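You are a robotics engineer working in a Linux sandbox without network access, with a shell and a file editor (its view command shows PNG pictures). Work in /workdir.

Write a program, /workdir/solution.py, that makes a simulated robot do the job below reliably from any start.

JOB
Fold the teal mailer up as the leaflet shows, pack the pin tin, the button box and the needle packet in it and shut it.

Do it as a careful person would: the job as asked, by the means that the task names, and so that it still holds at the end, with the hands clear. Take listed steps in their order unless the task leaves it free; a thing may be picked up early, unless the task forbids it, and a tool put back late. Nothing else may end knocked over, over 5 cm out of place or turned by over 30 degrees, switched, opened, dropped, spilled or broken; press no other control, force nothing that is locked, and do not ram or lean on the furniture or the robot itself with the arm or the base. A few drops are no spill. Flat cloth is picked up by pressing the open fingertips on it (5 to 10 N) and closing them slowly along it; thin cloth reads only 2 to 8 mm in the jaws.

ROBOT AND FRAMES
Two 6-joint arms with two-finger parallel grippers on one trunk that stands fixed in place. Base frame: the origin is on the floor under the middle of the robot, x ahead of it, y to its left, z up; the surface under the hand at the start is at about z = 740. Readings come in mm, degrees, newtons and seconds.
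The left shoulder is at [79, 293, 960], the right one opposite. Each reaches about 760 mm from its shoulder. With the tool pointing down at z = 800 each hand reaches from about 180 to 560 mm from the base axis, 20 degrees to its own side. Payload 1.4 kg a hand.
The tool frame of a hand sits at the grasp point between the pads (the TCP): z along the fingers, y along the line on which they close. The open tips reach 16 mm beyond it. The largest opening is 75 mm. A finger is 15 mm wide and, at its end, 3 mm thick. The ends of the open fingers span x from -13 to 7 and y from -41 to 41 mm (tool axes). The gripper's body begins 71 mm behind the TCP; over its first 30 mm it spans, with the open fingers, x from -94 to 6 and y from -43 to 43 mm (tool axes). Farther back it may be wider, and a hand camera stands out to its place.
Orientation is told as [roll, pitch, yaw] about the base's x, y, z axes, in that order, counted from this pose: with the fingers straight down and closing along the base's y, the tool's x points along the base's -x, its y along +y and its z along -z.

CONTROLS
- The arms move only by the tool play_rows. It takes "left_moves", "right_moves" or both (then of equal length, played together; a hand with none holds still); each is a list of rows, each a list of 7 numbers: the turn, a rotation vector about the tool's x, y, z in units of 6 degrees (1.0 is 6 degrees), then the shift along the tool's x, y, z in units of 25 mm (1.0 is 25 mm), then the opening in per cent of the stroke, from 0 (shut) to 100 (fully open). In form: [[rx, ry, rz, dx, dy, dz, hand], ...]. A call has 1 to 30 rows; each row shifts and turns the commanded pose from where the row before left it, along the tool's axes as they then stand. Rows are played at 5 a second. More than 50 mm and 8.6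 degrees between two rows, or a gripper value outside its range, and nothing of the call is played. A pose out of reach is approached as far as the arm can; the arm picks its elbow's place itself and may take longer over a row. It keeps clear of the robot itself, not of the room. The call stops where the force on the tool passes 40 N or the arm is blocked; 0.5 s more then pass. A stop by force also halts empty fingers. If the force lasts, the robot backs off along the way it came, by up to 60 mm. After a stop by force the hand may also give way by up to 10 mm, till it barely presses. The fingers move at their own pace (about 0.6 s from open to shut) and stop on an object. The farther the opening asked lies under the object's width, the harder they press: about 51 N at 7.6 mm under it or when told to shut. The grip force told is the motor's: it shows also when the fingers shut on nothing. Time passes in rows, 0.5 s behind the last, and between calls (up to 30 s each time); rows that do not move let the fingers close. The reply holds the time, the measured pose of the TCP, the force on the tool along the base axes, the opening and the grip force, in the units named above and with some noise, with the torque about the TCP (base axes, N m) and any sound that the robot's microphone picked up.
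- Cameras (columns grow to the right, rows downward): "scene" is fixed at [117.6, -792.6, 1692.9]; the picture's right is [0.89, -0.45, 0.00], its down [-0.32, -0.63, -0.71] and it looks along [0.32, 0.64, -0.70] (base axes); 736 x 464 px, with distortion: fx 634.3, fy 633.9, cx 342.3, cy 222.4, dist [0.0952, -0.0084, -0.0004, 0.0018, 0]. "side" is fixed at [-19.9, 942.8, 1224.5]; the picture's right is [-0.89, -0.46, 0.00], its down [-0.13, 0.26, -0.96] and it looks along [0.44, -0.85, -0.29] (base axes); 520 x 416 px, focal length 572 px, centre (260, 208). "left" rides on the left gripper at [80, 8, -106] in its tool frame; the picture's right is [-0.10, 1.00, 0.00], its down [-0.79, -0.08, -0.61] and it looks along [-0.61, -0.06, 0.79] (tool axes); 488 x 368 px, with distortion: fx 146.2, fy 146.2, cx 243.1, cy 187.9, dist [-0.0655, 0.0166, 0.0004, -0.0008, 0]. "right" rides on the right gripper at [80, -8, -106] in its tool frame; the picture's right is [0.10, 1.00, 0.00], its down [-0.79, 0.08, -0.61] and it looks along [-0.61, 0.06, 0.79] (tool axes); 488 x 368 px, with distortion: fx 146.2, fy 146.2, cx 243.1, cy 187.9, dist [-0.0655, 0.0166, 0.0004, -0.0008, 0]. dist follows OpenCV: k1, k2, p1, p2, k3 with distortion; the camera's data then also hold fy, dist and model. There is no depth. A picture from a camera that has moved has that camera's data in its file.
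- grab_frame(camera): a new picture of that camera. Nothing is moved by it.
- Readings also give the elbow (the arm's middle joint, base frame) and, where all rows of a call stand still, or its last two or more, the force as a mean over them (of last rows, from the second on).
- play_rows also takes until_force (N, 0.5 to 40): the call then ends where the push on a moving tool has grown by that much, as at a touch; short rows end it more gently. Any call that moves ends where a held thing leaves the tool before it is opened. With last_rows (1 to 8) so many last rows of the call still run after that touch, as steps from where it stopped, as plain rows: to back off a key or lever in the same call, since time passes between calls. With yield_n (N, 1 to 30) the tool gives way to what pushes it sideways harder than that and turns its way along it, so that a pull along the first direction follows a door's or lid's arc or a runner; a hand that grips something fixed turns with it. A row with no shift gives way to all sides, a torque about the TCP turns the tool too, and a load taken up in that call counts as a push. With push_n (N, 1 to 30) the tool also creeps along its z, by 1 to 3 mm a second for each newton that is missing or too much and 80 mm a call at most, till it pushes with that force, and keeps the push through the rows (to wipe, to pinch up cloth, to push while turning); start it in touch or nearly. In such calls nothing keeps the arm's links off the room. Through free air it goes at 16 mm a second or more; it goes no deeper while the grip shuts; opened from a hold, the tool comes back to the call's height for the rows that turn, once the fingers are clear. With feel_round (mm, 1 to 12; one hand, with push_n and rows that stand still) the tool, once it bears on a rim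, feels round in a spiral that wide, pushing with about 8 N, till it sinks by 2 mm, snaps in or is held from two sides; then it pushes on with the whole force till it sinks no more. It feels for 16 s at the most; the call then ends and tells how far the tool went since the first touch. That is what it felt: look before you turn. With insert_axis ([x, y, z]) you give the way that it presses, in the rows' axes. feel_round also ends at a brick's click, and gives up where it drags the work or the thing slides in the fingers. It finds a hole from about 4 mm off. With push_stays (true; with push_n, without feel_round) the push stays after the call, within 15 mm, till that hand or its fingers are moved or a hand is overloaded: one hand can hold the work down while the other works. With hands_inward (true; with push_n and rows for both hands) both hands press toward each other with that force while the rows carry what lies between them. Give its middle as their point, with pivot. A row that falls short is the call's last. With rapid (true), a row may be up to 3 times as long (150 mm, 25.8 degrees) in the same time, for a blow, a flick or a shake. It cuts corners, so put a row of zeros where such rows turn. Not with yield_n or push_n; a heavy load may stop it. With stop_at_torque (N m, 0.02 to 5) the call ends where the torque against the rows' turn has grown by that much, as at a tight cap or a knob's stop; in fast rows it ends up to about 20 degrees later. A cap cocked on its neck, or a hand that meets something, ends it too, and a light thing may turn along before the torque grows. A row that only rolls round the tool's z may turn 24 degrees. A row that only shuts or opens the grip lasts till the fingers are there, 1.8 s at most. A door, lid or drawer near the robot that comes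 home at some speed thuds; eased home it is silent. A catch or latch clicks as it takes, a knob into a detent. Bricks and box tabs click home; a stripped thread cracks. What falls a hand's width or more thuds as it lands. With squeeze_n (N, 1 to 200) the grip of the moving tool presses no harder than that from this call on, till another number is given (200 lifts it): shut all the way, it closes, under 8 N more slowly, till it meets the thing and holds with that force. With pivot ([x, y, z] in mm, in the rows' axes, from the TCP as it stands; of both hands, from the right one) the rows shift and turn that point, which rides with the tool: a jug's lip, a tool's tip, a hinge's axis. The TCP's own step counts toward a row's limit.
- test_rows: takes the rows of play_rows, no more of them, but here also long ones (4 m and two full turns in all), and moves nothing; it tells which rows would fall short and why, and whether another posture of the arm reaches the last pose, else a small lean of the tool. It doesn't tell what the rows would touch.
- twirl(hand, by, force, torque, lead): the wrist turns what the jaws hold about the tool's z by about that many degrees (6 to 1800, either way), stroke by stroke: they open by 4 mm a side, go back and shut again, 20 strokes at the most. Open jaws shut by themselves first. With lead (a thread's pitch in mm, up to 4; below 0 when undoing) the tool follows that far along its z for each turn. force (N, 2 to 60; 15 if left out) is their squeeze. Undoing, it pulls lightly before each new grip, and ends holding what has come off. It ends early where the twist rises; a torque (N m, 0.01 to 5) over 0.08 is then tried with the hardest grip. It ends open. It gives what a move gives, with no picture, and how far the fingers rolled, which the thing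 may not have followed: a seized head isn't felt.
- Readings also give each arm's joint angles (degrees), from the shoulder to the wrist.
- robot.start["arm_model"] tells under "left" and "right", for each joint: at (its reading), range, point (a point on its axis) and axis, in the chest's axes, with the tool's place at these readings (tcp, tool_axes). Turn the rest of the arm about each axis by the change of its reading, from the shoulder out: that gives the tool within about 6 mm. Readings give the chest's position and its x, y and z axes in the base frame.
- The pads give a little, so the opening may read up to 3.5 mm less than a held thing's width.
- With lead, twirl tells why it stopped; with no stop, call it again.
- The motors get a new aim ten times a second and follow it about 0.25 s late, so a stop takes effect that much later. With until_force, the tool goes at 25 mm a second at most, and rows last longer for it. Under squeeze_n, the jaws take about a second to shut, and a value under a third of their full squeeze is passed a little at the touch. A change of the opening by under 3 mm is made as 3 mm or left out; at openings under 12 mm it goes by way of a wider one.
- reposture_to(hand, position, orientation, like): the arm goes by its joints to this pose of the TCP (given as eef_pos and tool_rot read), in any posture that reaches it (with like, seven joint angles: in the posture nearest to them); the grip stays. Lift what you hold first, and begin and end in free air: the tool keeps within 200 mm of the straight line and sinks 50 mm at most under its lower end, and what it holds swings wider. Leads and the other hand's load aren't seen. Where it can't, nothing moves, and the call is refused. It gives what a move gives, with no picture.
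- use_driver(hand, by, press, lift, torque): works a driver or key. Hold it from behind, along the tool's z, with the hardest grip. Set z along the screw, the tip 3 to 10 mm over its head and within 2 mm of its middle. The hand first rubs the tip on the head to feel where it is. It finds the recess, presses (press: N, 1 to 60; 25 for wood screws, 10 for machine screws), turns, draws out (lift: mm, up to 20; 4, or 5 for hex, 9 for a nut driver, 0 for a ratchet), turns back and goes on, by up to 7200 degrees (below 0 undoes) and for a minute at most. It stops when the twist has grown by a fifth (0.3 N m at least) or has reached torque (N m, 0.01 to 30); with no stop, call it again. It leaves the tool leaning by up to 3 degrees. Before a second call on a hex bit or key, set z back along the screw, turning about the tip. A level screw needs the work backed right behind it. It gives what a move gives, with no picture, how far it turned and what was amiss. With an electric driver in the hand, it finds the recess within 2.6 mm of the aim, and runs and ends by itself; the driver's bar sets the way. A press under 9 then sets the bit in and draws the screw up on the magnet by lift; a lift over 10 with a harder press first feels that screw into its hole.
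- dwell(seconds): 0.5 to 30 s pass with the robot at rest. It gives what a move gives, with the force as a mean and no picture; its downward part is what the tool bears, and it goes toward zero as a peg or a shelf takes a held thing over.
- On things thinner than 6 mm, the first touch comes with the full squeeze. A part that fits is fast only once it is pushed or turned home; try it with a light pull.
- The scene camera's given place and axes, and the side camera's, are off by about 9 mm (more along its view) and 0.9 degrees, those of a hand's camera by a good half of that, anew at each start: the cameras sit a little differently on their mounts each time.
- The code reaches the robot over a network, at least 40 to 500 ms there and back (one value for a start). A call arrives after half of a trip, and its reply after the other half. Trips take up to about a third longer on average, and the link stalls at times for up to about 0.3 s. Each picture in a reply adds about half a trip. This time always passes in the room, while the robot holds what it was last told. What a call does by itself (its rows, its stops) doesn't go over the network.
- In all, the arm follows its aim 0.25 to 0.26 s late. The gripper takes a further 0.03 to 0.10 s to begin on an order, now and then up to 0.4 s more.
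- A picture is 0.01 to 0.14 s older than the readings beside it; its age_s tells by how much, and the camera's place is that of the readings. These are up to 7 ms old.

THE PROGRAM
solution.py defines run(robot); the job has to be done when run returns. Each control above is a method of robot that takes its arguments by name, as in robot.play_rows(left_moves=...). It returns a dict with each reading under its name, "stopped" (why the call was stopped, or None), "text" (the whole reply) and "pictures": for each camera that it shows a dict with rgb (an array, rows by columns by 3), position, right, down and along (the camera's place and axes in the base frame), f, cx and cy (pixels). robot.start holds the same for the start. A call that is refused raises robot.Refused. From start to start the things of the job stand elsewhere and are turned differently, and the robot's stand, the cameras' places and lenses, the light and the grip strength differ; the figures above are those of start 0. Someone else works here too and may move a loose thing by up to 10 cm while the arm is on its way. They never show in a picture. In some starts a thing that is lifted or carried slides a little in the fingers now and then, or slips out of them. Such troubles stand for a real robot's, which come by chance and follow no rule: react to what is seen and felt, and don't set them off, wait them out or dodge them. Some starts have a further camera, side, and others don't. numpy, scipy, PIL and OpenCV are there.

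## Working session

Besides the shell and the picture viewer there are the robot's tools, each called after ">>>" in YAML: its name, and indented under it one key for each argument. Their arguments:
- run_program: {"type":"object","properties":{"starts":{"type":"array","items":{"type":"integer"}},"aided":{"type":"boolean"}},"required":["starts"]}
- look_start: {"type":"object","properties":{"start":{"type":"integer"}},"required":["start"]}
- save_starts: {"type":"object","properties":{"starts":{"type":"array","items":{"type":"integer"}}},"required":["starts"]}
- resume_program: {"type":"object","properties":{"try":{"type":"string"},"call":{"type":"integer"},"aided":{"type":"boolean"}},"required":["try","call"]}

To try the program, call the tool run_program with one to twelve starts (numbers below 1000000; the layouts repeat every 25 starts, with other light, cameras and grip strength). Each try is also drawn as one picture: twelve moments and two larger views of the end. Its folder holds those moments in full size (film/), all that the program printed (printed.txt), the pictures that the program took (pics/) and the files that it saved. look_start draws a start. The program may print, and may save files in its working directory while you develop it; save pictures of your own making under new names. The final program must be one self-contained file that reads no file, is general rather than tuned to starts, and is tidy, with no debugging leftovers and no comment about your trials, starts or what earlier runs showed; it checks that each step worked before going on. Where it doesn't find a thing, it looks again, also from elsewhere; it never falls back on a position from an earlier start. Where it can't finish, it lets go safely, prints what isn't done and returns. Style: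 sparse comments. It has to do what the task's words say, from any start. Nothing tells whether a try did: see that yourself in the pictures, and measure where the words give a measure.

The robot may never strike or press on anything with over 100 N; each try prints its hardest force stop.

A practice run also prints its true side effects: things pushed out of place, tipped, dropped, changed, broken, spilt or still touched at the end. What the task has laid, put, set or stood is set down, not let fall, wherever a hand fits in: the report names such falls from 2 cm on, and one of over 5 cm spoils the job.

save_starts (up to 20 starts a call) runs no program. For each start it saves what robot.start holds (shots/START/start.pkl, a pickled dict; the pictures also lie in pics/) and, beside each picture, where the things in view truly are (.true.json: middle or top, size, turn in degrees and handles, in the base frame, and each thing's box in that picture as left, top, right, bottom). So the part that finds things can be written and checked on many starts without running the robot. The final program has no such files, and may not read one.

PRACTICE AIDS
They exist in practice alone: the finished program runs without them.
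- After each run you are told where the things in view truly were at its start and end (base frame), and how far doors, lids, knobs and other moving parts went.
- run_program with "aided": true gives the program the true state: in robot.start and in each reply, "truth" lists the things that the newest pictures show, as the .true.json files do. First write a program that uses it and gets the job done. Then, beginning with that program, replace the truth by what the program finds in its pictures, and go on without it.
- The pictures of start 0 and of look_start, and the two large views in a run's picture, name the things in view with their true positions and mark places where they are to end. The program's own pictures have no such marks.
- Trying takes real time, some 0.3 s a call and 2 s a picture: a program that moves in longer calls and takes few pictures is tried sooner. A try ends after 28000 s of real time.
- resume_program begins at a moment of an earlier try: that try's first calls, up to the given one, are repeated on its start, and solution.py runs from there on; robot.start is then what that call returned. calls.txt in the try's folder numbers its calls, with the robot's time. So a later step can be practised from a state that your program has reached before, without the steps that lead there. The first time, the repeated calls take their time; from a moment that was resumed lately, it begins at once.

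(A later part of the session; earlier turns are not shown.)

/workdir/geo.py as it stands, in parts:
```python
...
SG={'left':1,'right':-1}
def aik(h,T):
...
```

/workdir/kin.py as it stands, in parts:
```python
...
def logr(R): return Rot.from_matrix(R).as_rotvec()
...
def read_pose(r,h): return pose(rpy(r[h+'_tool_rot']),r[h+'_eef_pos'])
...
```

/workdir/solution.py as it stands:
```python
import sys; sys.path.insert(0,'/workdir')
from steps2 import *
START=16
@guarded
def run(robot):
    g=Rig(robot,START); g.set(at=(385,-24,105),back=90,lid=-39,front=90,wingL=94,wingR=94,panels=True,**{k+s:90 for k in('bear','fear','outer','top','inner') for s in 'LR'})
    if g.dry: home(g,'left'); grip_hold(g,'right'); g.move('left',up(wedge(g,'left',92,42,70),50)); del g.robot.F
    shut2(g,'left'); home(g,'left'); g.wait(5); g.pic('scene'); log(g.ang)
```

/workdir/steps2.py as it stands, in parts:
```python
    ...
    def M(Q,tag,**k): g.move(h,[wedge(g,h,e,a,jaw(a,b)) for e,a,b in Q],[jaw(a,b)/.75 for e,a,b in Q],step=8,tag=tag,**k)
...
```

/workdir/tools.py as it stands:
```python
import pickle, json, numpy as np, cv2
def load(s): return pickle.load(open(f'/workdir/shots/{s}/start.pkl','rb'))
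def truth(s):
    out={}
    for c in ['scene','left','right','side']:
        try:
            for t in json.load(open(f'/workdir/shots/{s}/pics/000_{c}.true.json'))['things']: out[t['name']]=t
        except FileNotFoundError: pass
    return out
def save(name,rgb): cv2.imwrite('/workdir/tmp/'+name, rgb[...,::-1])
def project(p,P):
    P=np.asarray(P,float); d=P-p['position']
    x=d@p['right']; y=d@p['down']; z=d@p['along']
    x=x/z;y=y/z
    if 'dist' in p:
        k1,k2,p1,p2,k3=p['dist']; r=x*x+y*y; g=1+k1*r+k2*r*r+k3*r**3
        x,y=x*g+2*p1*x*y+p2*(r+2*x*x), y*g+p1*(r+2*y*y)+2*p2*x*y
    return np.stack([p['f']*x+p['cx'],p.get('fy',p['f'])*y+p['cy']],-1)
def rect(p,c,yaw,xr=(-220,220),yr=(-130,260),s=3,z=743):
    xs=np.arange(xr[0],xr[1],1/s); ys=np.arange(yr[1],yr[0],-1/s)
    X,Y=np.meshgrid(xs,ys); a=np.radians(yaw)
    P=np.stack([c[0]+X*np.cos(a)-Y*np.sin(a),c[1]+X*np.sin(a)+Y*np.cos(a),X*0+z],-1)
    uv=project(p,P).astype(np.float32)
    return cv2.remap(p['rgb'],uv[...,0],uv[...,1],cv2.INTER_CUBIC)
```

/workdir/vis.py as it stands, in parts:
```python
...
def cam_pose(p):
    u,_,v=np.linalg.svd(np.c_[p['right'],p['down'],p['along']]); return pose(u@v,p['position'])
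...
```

View /workdir/tmp/g.png

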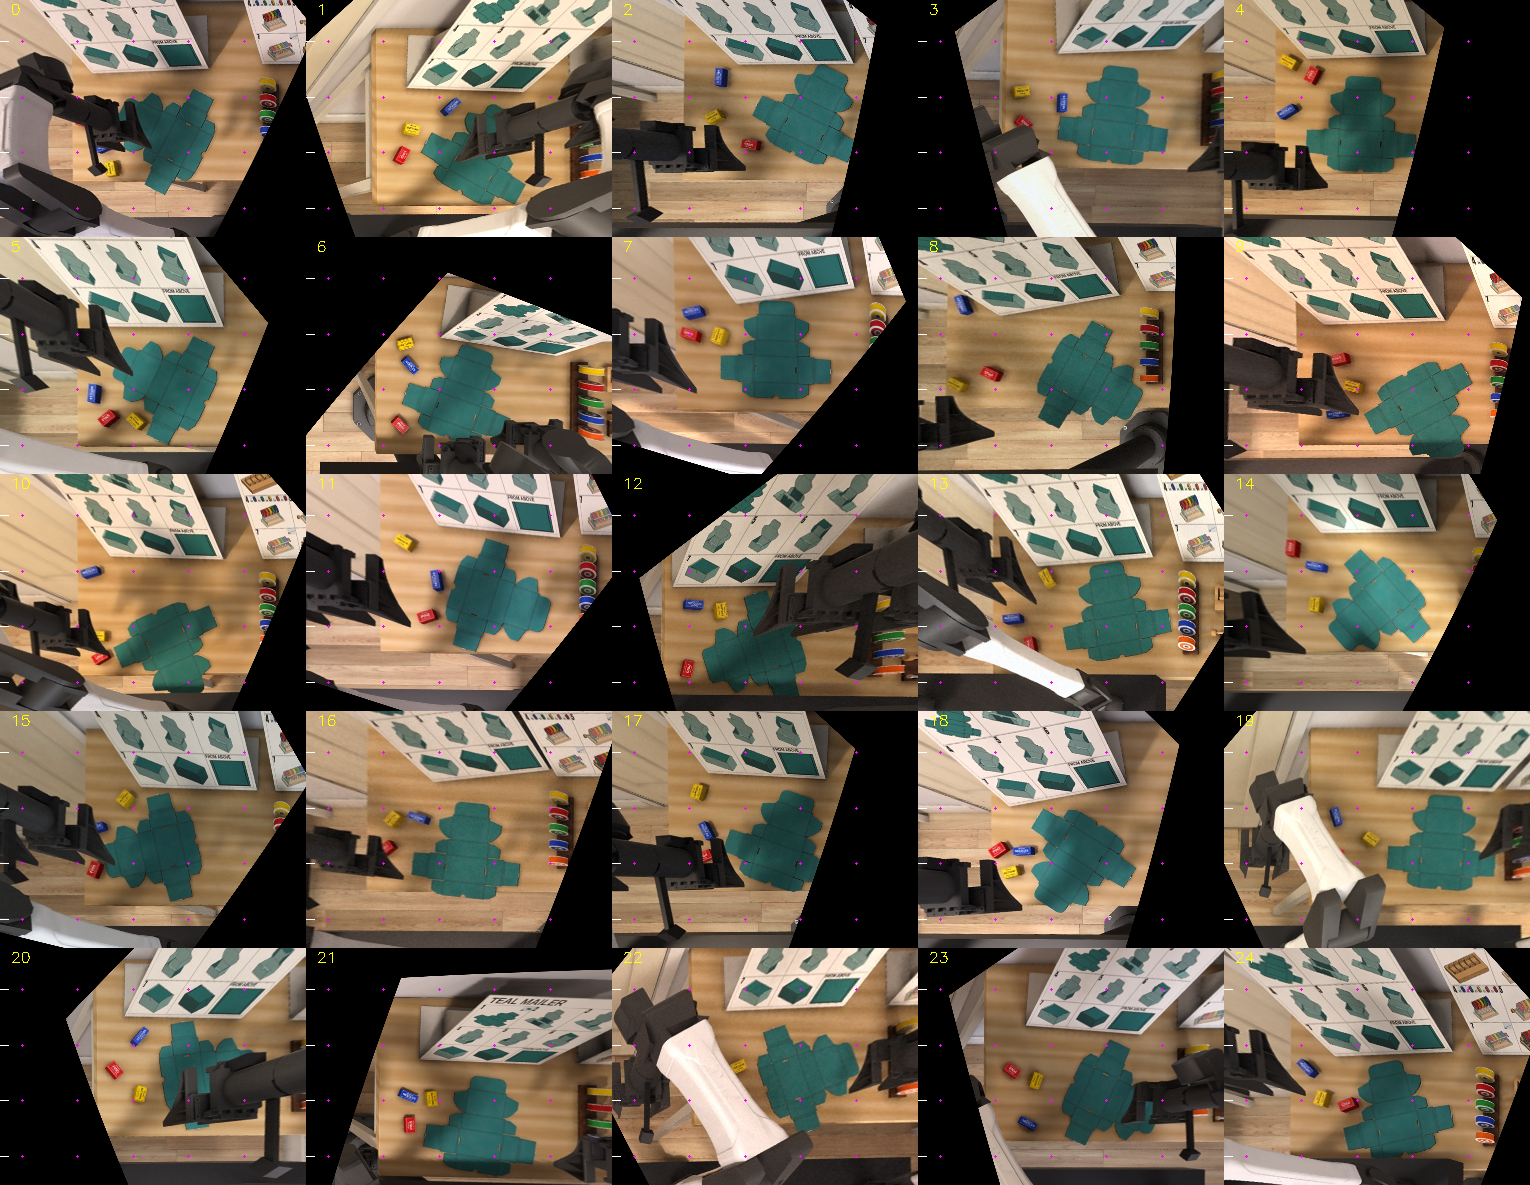

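```bash
cd /workdir && for r in 026_start4 026_start7 037_start16; do echo == $r; head -14 runs/$r/log.txt | cut -c1-200; grep -n drag runs/$r/solution.py | cut -c1-220; done; ls runs/049_start16/pics runs/050_start16/pics runs/051_start16/pics runs/053_start16/pics runs/047_start16/pics runs/039_start16/pics
```

```text
== 026_start4
press l -63,-44,-6 d -1,-1,4 F -1,-0,5  r 63,84,-6 d -0,-1,5 F 2,-5,10    412,-29,-91,0
drag l -84,7,-6 d 2,-3,3 F 1,-3,3  r 92,43,-6 d -17,6,8 F -3,2,4    389,-37,-146,0
dragged l -88,7,102 d 2,0,-3 F 0,0,-0  r 88,46,102 d 0,1,1 F 0,0,-1    386,-38,-147,0
press l -26,-66,-4 d 0,-0,3 F -0,-3,5  r 26,106,-5 d 0,-0,5 F 6,-2,16    
drag l -66,-39,-4 d 6,-2,2 F 2,-2,2  r 53,96,-5 d -21,4,7 F -3,2,5    382,-37,-155,0
dragged l -70,-39,102 d 1,1,-2 F 1,-2,-0  r 47,97,102 d 0,1,-1 F -1,1,-3    378,-38,-156,0
7:    drag(g,A,{4:7,7:6,16:5}[g.start])
8:    if abs((g.m['yaw']%360)-180)>8 and not g.dry: drag(g,A,6)
== 026_start7
press l -63,-44,-4 d -0,-0,3 F -2,-2,5  r 63,84,-5 d 0,-1,6 F 1,-1,10    447,-123,-91,0
drag l -77,-16,-4 d 1,-2,3 F 1,-5,3  r 100,17,-5 d -20,13,8 F -2,3,6    404,-123,-145,0
dragged l -82,-15,102 d 2,-2,-1 F 0,-1,0  r 94,21,101 d -0,1,-0 F -0,1,-1    398,-124,-146,0
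press l -26,-66,-4 d -1,1,3 F 0,-1,4  r 26,106,-5 d 1,-0,6 F 3,-1,16    
drag l -58,-55,-4 d 5,0,3 F 2,-2,1  r 57,83,-5 d -18,8,8 F -3,2,4    389,-117,-157,0
dragged l -59,-55,101 d -0,2,-2 F -0,-1,-1  r 54,85,101 d 0,2,-1 F 0,0,-2    387,-117,-158,0
7:    drag(g,A,{4:7,7:6,16:5}[g.start])
8:    if abs((g.m['yaw']%360)-180)>8 and not g.dry: drag(g,A,6)
== 037_start16
36 touch l 0,-70,-1 d -1,-1,3 F 0,-1,3  r 0,165,-1 d 1,-2,2 F -1,0,1    383,-87,-164,0
40 drag l -26,-86,-10 d 16,8,9 F 4,-0,10  r 50,161,-4 d -28,-3,4 F -6,0,7    378,-69,178,0
44 dragged l -17,-72,102 d -1,-2,-1 F 0,-0,-1  r 28,159,102 d 1,-1,-0 F 0,0,-0    381,-68,175,0
51 touch l -0,-25,-3 d -1,-1,3 F 2,-2,5    
52 hold l 2,-46,-20 d -2,18,19 F 1,-1,13    
58 land r -7,249,-4 d 1,-2,2 F -1,-0,4    
60 pre r -7,235,-0 d 1,6,-0 F 1,4,-1    
64 arc r -7,143,153 d -0,1,-1 F -2,2,-1   back=36 lid=29 tuck=7 
68 off r -7,272,76 d 0,-2,0 F 1,-2,0   back=8 tuck=1 
72 around r -7,174,30 d 3,-3,-0 F -1,0,-0 w49.1/0  lid=8 
74 grip r -7,174,30 d 2,-5,5 F -1,1,1 w2.3/60  back=7 lid=17 tuck=2 
80 fold r -8,27,112 d 1,3,4 F 1,2,8 w2.3/60  front=1 back=126 lid=-48 tuck=-2 380,-69,175,0
82 over r -7,20,105 d -0,2,4 F -0,3,8 w2.3/60  back=137 lid=-60 bearL=-4 
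  got 139.9 [-44.   35.4]
7:    drag2(g,(385,-65,-196),{'left':(0,-70),'right':(0,165)}); g.set(at=(385,-70,-184))
runs/047_start16/pics:
203_right.json
203_right.png

runs/049_start16/pics:
214_right.json
214_right.png

runs/050_start16/pics:
231_right.json
231_right.png
258_left.json
258_left.png
274_left.json
274_left.png
275_scene.json
275_scene.png
279_left.json
279_left.png
285_left.json
285_left.png
287_left.json
287_left.png

runs/051_start16/pics:
274_left.json
274_left.png
278_left.json
278_left.png
280_left.json
280_left.png
282_left.json
282_left.png
290_left.json
290_left.png
292_left.json
292_left.png
294_left.json
294_left.png
296_left.json
296_left.png
298_left.json
298_left.png
301_scene.json
301_scene.png

runs/053_start16/pics:
285_left.json
285_left.png
296_scene.json
296_scene.pngls: cannot access 'runs/039_start16/pics': No such file or directory
```

```bash
cd /workdir && python3 - <<'E'
import cv2,numpy as np
fs=['runs/047_start16/pics/203_right.png','runs/049_start16/pics/214_right.png','runs/050_start16/pics/258_left.png','runs/050_start16/pics/287_left.png']
ims=[cv2.resize(cv2.imread(f),None,fx=1.5,fy=1.5,interpolation=cv2.INTER_CUBIC) for f in fs]
cv2.imwrite('tmp/g.png',np.vstack([np.hstack(ims[:2]),np.hstack(ims[2:])]))
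E
```

```text
(no output)
```

View /workdir/tmp/g.png

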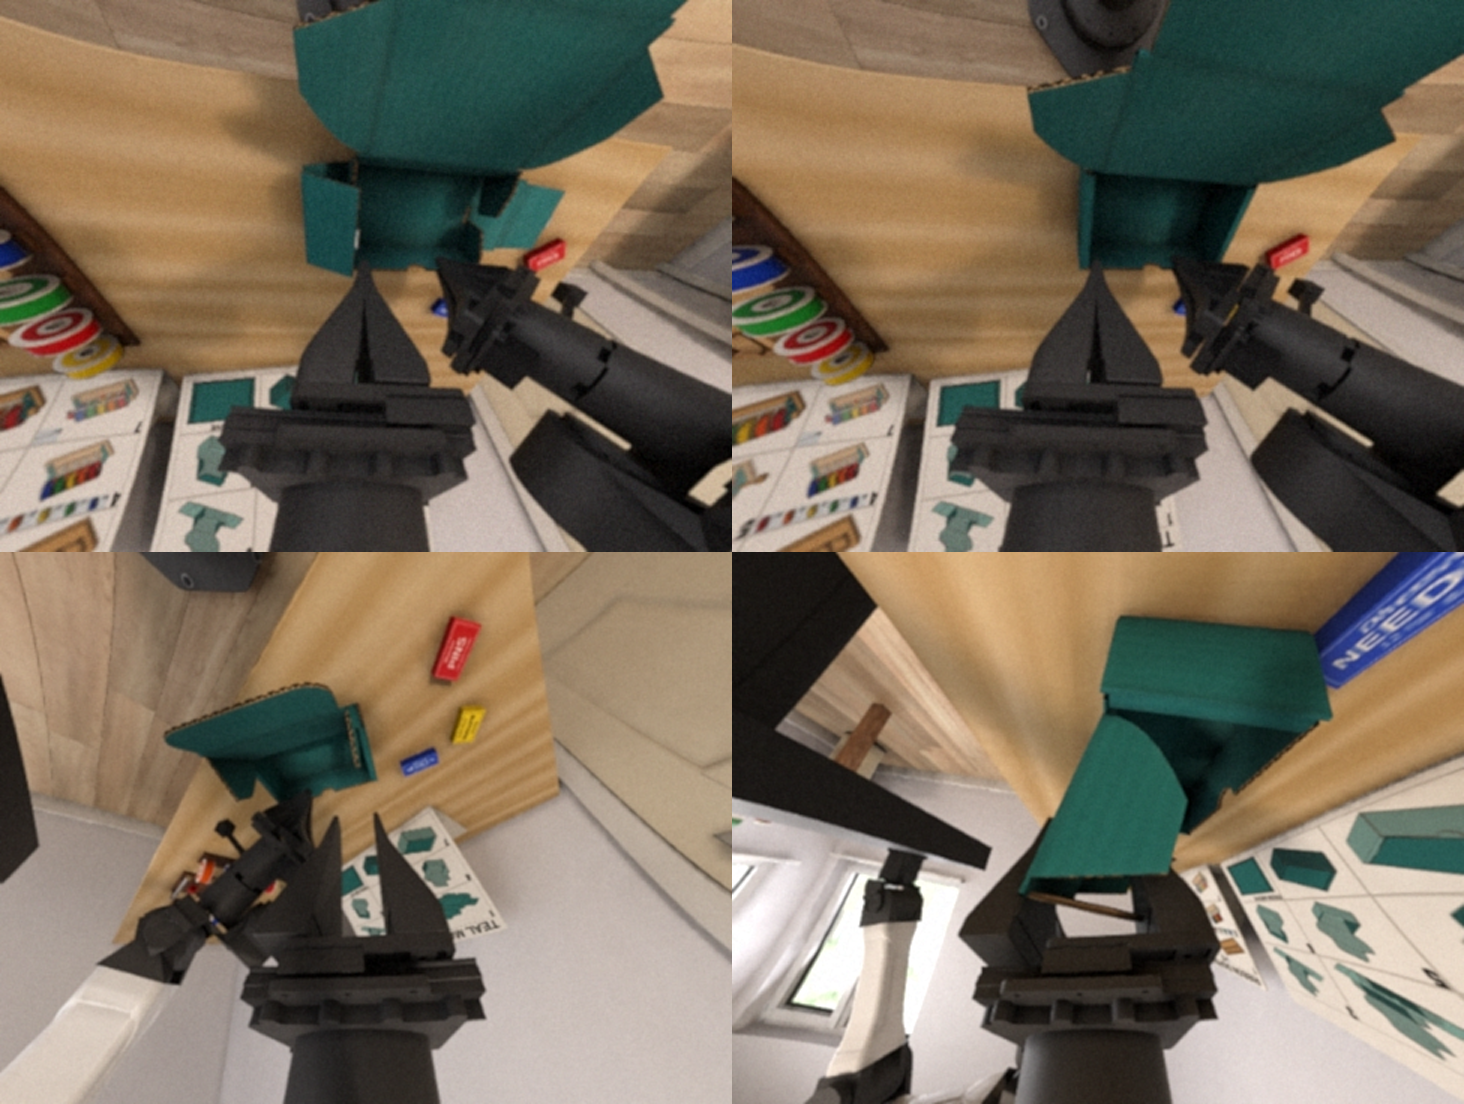

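```bash
cd /workdir
python3 - <<'E'
from tools import *
from geo import *
import pickle
np.set_printoptions(precision=2,suppress=True,linewidth=200)
for s in (0,3,16):
    st=load(s); print([k for k in st if k not in('pictures','arm_model','text')][:40] if s==0 else '', st['chest position'],st['chest axes'])
    m=st['arm_model']['left']; print(np.array(m['point']).round(1).tolist(),np.array(m['range']).tolist())
    for h in SG:
        p=st['pictures'][h]; M=inv(read_pose(st,h))@cam_pose(p); print(h,M[:3,3],p['f'],p['cx'],p['cy'],p['dist'],p['rgb'].shape)
st,o=pickle.load(open('runs/005_start16/cal.pkl','rb'))
E=[]
for h,r,p,T in o:
    q=np.array(r[h+'_joint angles'])[J]; E.append(aik(h,read_pose(r,h))[0]-q)
print(np.abs(E).max(0),np.mean(E,0))
print(st['pictures']['left'].keys())
print(set((load(s)['pictures']['left']['rgb'].shape,round(load(s)['pictures']['left']['f'])) for s in range(25)))
E
```

```text
['stopped', 't', 'left_eef_pos', 'left_tool_rot', 'left_contact_force', 'left_wrist_torque', 'left_gripper_width', 'left_finger_force', 'left_joint angles', 'left_elbow', 'right_eef_pos', 'right_tool_rot', 'right_contact_force', 'right_wrist_torque', 'right_gripper_width', 'right_finger_force', 'right_joint angles', 'right_elbow', 'chest position', 'chest axes'] [0.1, 0.1, 960.0] [[1.0, 0.0, 0.0], [0.0, 1.0, 0.0], [0.0, 0.0, 1.0]]
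[[60.0, 300.0, -40.9], [78.6, 292.6, 0.0], [78.6, 292.6, 0.0], [169.4, 256.3, 245.2], [403.5, 163.0, 233.4], [440.5, 148.3, 159.5], [404.0, 163.1, 124.1]] [[-148.0, 173.0], [-88.0, 118.0], [0.0, 0.0], [2.0, 175.0], [-88.0, 88.0], [2.0, 178.0], [-118.0, 118.0]]
left [  79.87    6.15 -106.8 ] 146.2 243.1 187.9 [-0.07  0.02  0.   -0.    0.  ] (368, 488, 3)
right [  79.56   -7.93 -106.08] 146.2 243.1 187.9 [-0.07  0.02  0.   -0.    0.  ] (368, 488, 3)
 [0.1, 0.0, 960.1] [[1.0, 0.0, 0.0], [0.0, 1.0, 0.0], [0.0, 0.0, 1.0]]
[[60.0, 300.0, -40.9], [77.8, 309.2, 0.0], [77.8, 309.2, 0.0], [97.6, 319.5, 263.0], [321.6, 435.5, 257.9], [356.6, 453.7, 183.9], [321.4, 435.9, 148.6]] [[-148.0, 173.0], [-88.0, 118.0], [0.0, 0.0], [2.0, 175.0], [-88.0, 88.0], [2.0, 178.0], [-118.0, 118.0]]
left [  79.14    6.41 -106.84] 146.2 243.1 187.9 [-0.07  0.02  0.   -0.    0.  ] (368, 488, 3)
right [  79.66   -7.54 -106.19] 146.2 243.1 187.9 [-0.07  0.02  0.   -0.    0.  ] (368, 488, 3)
 [-0.0, 0.1, 959.8] [[1.0, 0.0004, 0.0], [-0.0004, 1.0, 0.0], [0.0, 0.0, 1.0]]
[[60.0, 300.0, -40.9], [75.6, 312.6, 0.0], [75.6, 312.6, 0.0], [158.9, 380.1, 241.2], [354.8, 538.8, 232.1], [385.8, 564.0, 158.3], [355.2, 539.5, 122.8]] [[-148.0, 173.0], [-88.0, 118.0], [0.0, 0.0], [2.0, 175.0], [-88.0, 88.0], [2.0, 178.0], [-118.0, 118.0]]
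left [  80.88    7.26 -107.18] 146.2 243.1 187.9 [-0.07  0.02  0.   -0.    0.  ] (368, 488, 3)
right [  79.49   -7.5  -106.23] 146.2 243.1 187.9 [-0.07  0.02  0.   -0.    0.  ] (368, 488, 3)
[0.06 0.21 0.44 0.26 0.12 0.12] [ 0.01 -0.01  0.01 -0.    0.01  0.01]
dict_keys(['position', 'right', 'down', 'along', 'f', 'cx', 'cy', 'fy', 'dist', 'model', 'age_s', 'rgb'])
{((368, 488, 3), 146)}
```

```bash
cd /workdir && python3 - <<'E'
from tools import *
from geo import *
import pickle
np.set_printoptions(precision=1,suppress=True,linewidth=200)
st,o=pickle.load(open('runs/005_start16/cal.pkl','rb'))
for h,r,p,T in o[::3]:
    M=inv(read_pose(r,h))@cam_pose(p); print(h,M[:3,3],np.degrees(logr(M[:3,:3])),np.array(r[h+'_eef_pos']),np.array(r[h+'_tool_rot']))
print([ (np.round(load(s)['left_eef_pos']).astype(int).tolist(),np.round(load(s)['right_eef_pos']).astype(int).tolist()) for s in range(25)])
print(np.abs([load(s)[h+'_tool_rot'] for s in range(25) for h in SG]).max(0))
c=pickle.load(open('tmp/cal0.pkl','rb'))
for k,v in c.items(): print(k,v)
E
sed -n 1,60p tmp/arm2.py | cut -c1-220
```

```text
right [  79.4   -7.6 -106.4] [-30.6 -27.7  81. ] [303.7 -22.4 872.7] [ 19.9 -22.3 -33.4]
right [  79.4   -8.1 -106.4] [-30.6 -27.7  81.1] [416.2 -79.6 811.2] [ 22.8 -15.2 -20. ]
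right [  79.8   -8.  -105.9] [-30.6 -27.8  81. ] [337.4  -9.2 787.2] [-10.5  13.4  77.9]
right [  79.5   -8.  -106.5] [-30.5 -27.7  81. ] [ 449.7 -161.5  854.8] [ 7.5  7.3 66.5]
right [  79.6   -8.2 -105.9] [-30.5 -27.7  81. ] [311.  -17.1 788.5] [25.9 -6.6 99.2]
right [  79.3   -7.7 -106.2] [-30.6 -27.8  81. ] [366.  -21.5 842.6] [29.5 -3.8  3. ]
left [  79.     6.5 -105.9] [-28.5 -31.3  91.8] [ 311.6 -108.3  823.7] [-36.6 -31.7 -89.8]
left [  80.9    6.9 -106.6] [-28.6 -31.4  91.8] [331.6 -52.1 801. ] [-38.7  -1.8  -7.7]
left [  80.7    8.1 -106.7] [-28.4 -31.4  91.7] [ 433.7 -109.4  813.2] [-21.1  19.4  29.8]
left [  80.7    8.1 -106.9] [-28.4 -31.4  91.7] [414.8 -20.8 877.3] [-25.9  15.3  18.9]
left [  80.6    7.8 -107.1] [-28.5 -31.5  91.7] [414.4 -70.2 861.7] [-34.2  -2.2  33.9]
left [  80.3    6.7 -106.4] [-28.5 -31.4  91.8] [ 306.4 -152.4  868.2] [-36.9 -27.2 -36.5]
[([361, 164, 953], [353, -176, 953]), ([314, 114, 952], [348, -188, 952]), ([284, 427, 995], [341, -198, 953]), ([277, 437, 978], [331, -215, 980]), ([341, 199, 953], [270, -52, 953]), ([262, 75, 1008], [343, -193, 953]), ([304, 142, 995], [326, -72, 953]), ([306, 134, 988], [254, -100, 1014]), ([241, 482, 1016], [320, -98, 975]), ([300, 396, 950], [281, -278, 997]), ([355, 176, 953], [264, -67, 980]), ([319, 104, 953], [292, -160, 1020]), ([285, 174, 1023], [323, -85, 954]), ([362, 472, 952], [291, -164, 1010]), ([365, 218, 953], [262, -78, 987]), ([321, 97, 953], [309, -127, 979]), ([311, 541, 952], [326, -79, 952]), ([298, 154, 992], [303, -139, 993]), ([301, 144, 975], [262, -77, 997]), ([294, 406, 950], [329, -218, 990]), ([266, 59, 978], [367, -248, 953]), ([264, 454, 1009], [307, -130, 1004]), ([271, 446, 1010], [342, -198, 953]), ([275, 440, 988], [307, -131, 953]), ([321, 90, 952], [285, -172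, 1025])]
[0.6 0.5 0.5]
(4, 'right') [-2.2  2.6 -9.5  0.2  0.2  0.2 -0.3  1.4 -1.7  2.4  1.   0.1]
(4, 'left') [  0.4   7.6 -10.9  -0.7  -0.1   0.1  -0.9   1.7  -1.8   2.9   0.   -0.8]
(7, 'right') [ -1.9  -3.8 -10.5   0.6   0.2   0.2  -0.3   1.   -1.4   2.1   0.8  -0.3]
(7, 'left') [-2.4 -4.3 -0.7  0.1  0.1  0.1 -0.9  1.5 -1.3  3.1  0.4  0.5]
(16, 'right') [ 1.6 -0.1  5.2  0.2 -0.2  0.2 -1.2 -0.6  1.5 -0.8 -1.6  4.2]
(16, 'left') [ 5.8 -4.7  3.  -0.5  0.4  0.1  0.2 -0.1  0.5 -0.7  0.8  0.4]
import sys; sys.path.insert(0,'/workdir')
from tools import load,truth,save,pickle
from vis import *
np.set_printoptions(precision=2,suppress=True,linewidth=220)
res=pickle.load(open('/workdir/tmp/res.pkl','rb'))
def grav(ch,q):
    T,ax,pt,Ts=ch.fk(q,True)
    ms=[(1,1.47,(pt[1]+pt[2])/2),(2,0.98,(pt[2]+pt[3])/2),(3,0.47,(pt[3]+pt[4])/2),(4,0.40,pt[5]),(5,0.75,apply(T,[-44,0,-85]))]
    return np.array([sum(m*9.81*np.cross(c-pt[i],[0,0,-1])@ax[i] for k,m,c in ms if k>=i)/1000 for i in range(6)])
mount={}
for (s,h),L in res.items():
    ch=Chain(load(s),h); rows=[]; qp=ch.q0; Tp=ch.T0
    for r,Tc,C0,C,Hs,good,rr in L:
        q=np.radians(np.array(r[h+'_joint angles'])[J]); T,ax,pt,_=ch.fk(q,True)
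        qa,_=ch.ik(Tc,q); qb,_=ch.ik(interp(Tp,Tc,0.8),q); Tp=Tc
        D=inv(C0)@C; y=np.r_[D[:3,3],np.degrees(logr(D[:3,:3]))]
        Jq=np.r_[C0[:3,:3].T@np.cross(ax,C0[:3,3]-pt).T*np.pi/180,C0[:3,:3].T@ax.T]
        M=read_pose(r,h)
        if np.median(np.abs(rr[good]))>0.4: continue
        rows.append((y,Jq,grav(ch,q),Hs,M,C0,np.degrees(qa-qb),ax))
    print(s,h,len(rows),(inv(M)@C0)[:3,3])
    for name,feat in [('off',lambda t,d:[np.ones(6)]),('off+dir',lambda t,d:[np.ones(6),np.tanh(d/0.3)]),('+tau',lambda t,d:[np.ones(6),np.tanh(d/0.3),t-[0,11,5,0,0,0]]),('+sgn',lambda t,d:[np.ones(6),np.tanh(d/0.3),t-[0
        A=[np.hstack([np.eye(6)]+[r[1]*f for f in feat(r[2],r[6])]) for r in rows]
        n=A[0].shape[1]; P=np.diag(([1/5**2]*3+[1/0.5**2]*3+[1/2**2]*6+[1/0.5**2]*30)[:n])
        W=[np.linalg.inv(np.linalg.inv(r[3])+r[1]@r[1].T*0.1**2) for r in rows]
        x=np.linalg.solve(P+sum(a.T@w@a for a,w in zip(A,W)),sum(a.T@w@r[0] for a,w,r in zip(A,W,rows)))
        E=[];Q=[]
        for a,r in zip(A,rows):
            e=r[0]-a@x; C0=r[5]; tip=apply(inv(C0),r[4][:3,3]); E.append(np.r_[C0[:3,:3]@(e[:3]+np.cross(np.radians(e[3:]),tip)),C0[:3,:3]@e[3:]]); Q.append(np.r_[np.linalg.solve(r[1],e),r[6]])
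        print('  ',name.ljust(8),'rms',np.std(E,0), x if name in('+sgn',) else '')
        if name=='off' and (s,h)==(4,'right'): print(np.array(Q))
    mount[s,h]=inv(M)@C0@pose(rv(np.radians(x[3:6])),x[:3])
pickle.dump(mount,open('/workdir/tmp/mount.pkl','wb'))
ims=[]
for (s,h),Mn in mount.items():
    st,o=pickle.load(open(f'/workdir/runs/005_start{s}/cal.pkl','rb')); row_=[]
    for g in (0,1):
        ps=[e[2] for e in o if e[0]==h and (e[1][h+'_gripper_width']>30)==g]
        im=np.percentile([p['rgb'] for p in ps],80,axis=0).astype(np.uint8)
        Y,Z=np.meshgrid(np.arange(-70,70,1/3),np.arange(25,-60,-1/3))
        im=sample(im,proj(ps[0],Mn,np.stack([Y*0+7,Y,Z],-1)))
        for y in range(-60,61,20): cv2.line(im,((y+70)*3,0),((y+70)*3,300),(255,255,0))
        for z in (16,0,-20,-40): cv2.line(im,(0,(25-z)*3),(500,(25-z)*3),(255,255,0))
        row_.append(im)
    ims.append(np.hstack(row_))
save('g.png',np.vstack([np.hstack(ims[i:i+2]) for i in (0,2,4)]))
```

```bash
cd /workdir && python3 - <<'E'
from tools import *
from geo import *
np.set_printoptions(precision=2,suppress=True,linewidth=200)
print(set(tuple(truth(s)['teal mailer']['foot_top_z']) for s in range(25)))
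ims=[]
for s in (1,5,6,9,10,12,14,15,21):
    ims.append(load(s)['pictures']['left']['rgb'])
save('g.png',np.vstack([np.hstack(ims[i:i+3]) for i in(0,3,6)]))
E
```

```text
{(740.0, 743.0)}
```

View /workdir/tmp/g.png

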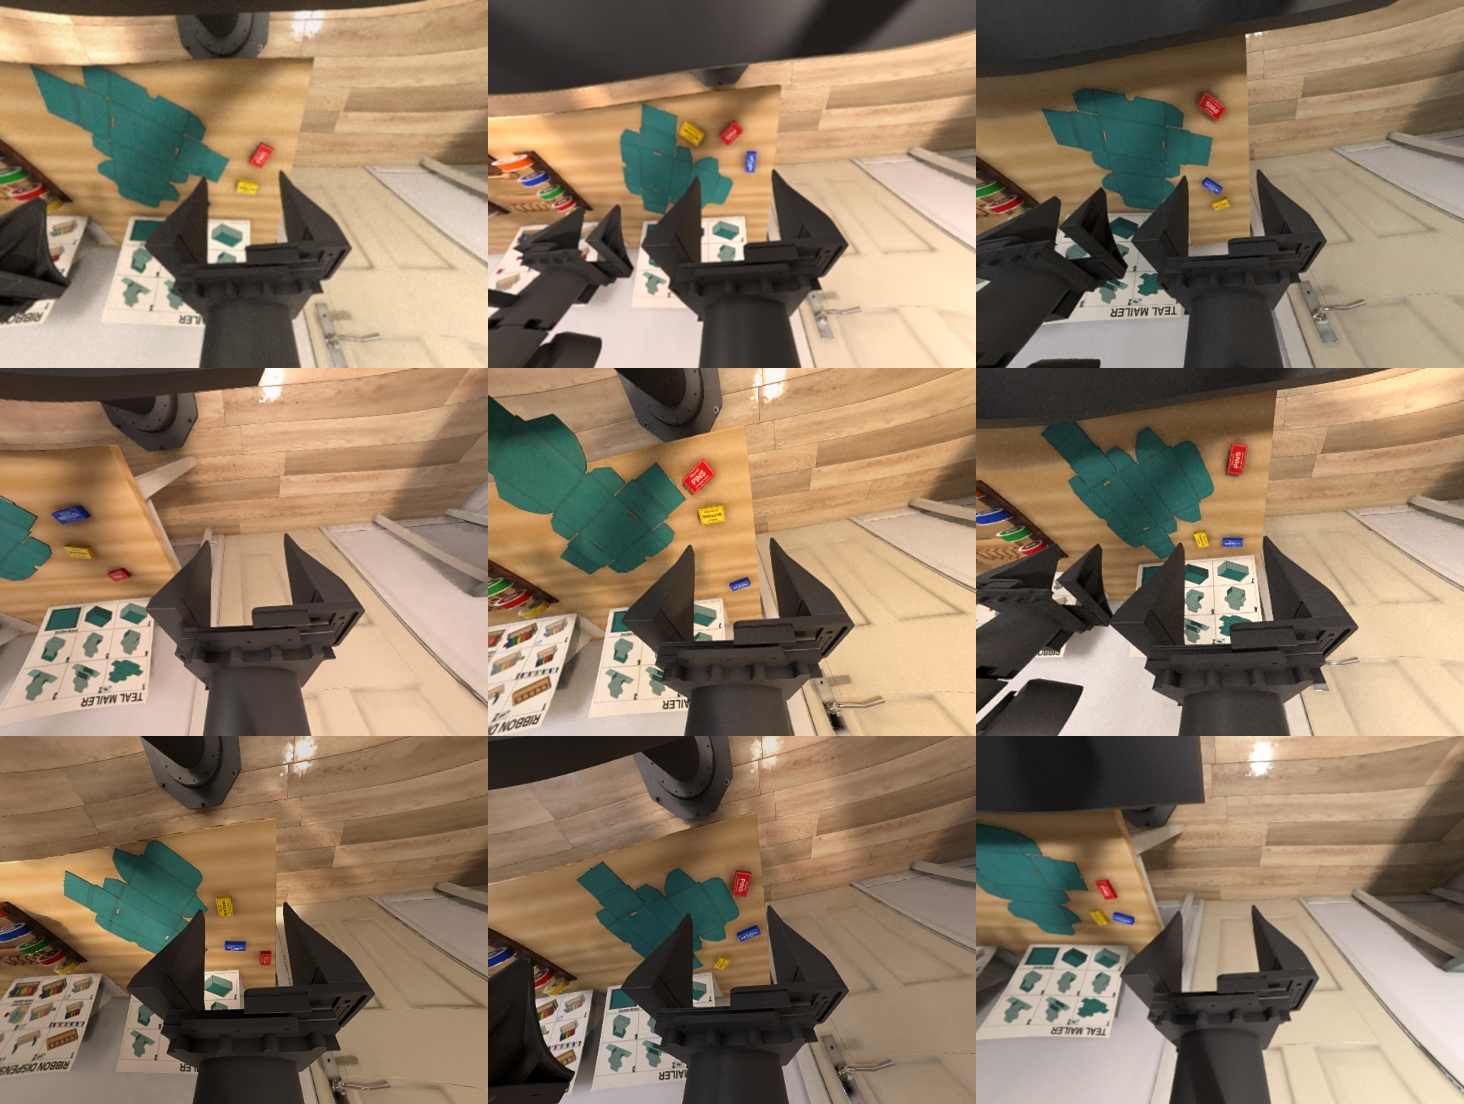

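```bash
cd /workdir && python3 - <<'E'
from tools import *
from geo import *
np.set_printoptions(precision=2,suppress=True,linewidth=200)
# chroma scatter of all hand-camera pixels
im=np.zeros((600,1200,3),np.float32); cnt=np.zeros((600,1200))
for s in range(25):
    for h in SG:
        a=cv2.GaussianBlur(load(s)['pictures'][h]['rgb'].astype(np.float32),(0,0),.7).reshape(-1,3)
        m=a.max(1)+10; u=(a[:,0]-a[:,1])/m; v=(a[:,1]-a[:,2])/m
        i=np.clip(300-v*300,0,599).astype(int); j=np.clip(300+u*300,0,599).astype(int)
        np.add.at(im,(i,j),a); np.add.at(cnt,(i,j),1)
        if s==10:np.add.at(im,(i,j+600),a*30); np.add.at(cnt,(i,j+600),30)
out=im/np.maximum(cnt,1)[...,None]; out[cnt<3]=128
for o in(0,600):
  for t in np.arange(-.8,.9,.2):
    k=int(300+t*300); cv2.line(out,(k+o,0),(k+o,599),(90,90,90)); cv2.line(out,(o,k),(599+o,k),(90,90,90)); cv2.putText(out,f'{t:.1f}',(k+o,595),0,.4,(255,255,255)); cv2.putText(out,f'{-t:.1f}',(o,k),0,.4,(255,255,255))
save('g.png',out.astype(np.uint8))
E
```

```text
(no output)
```

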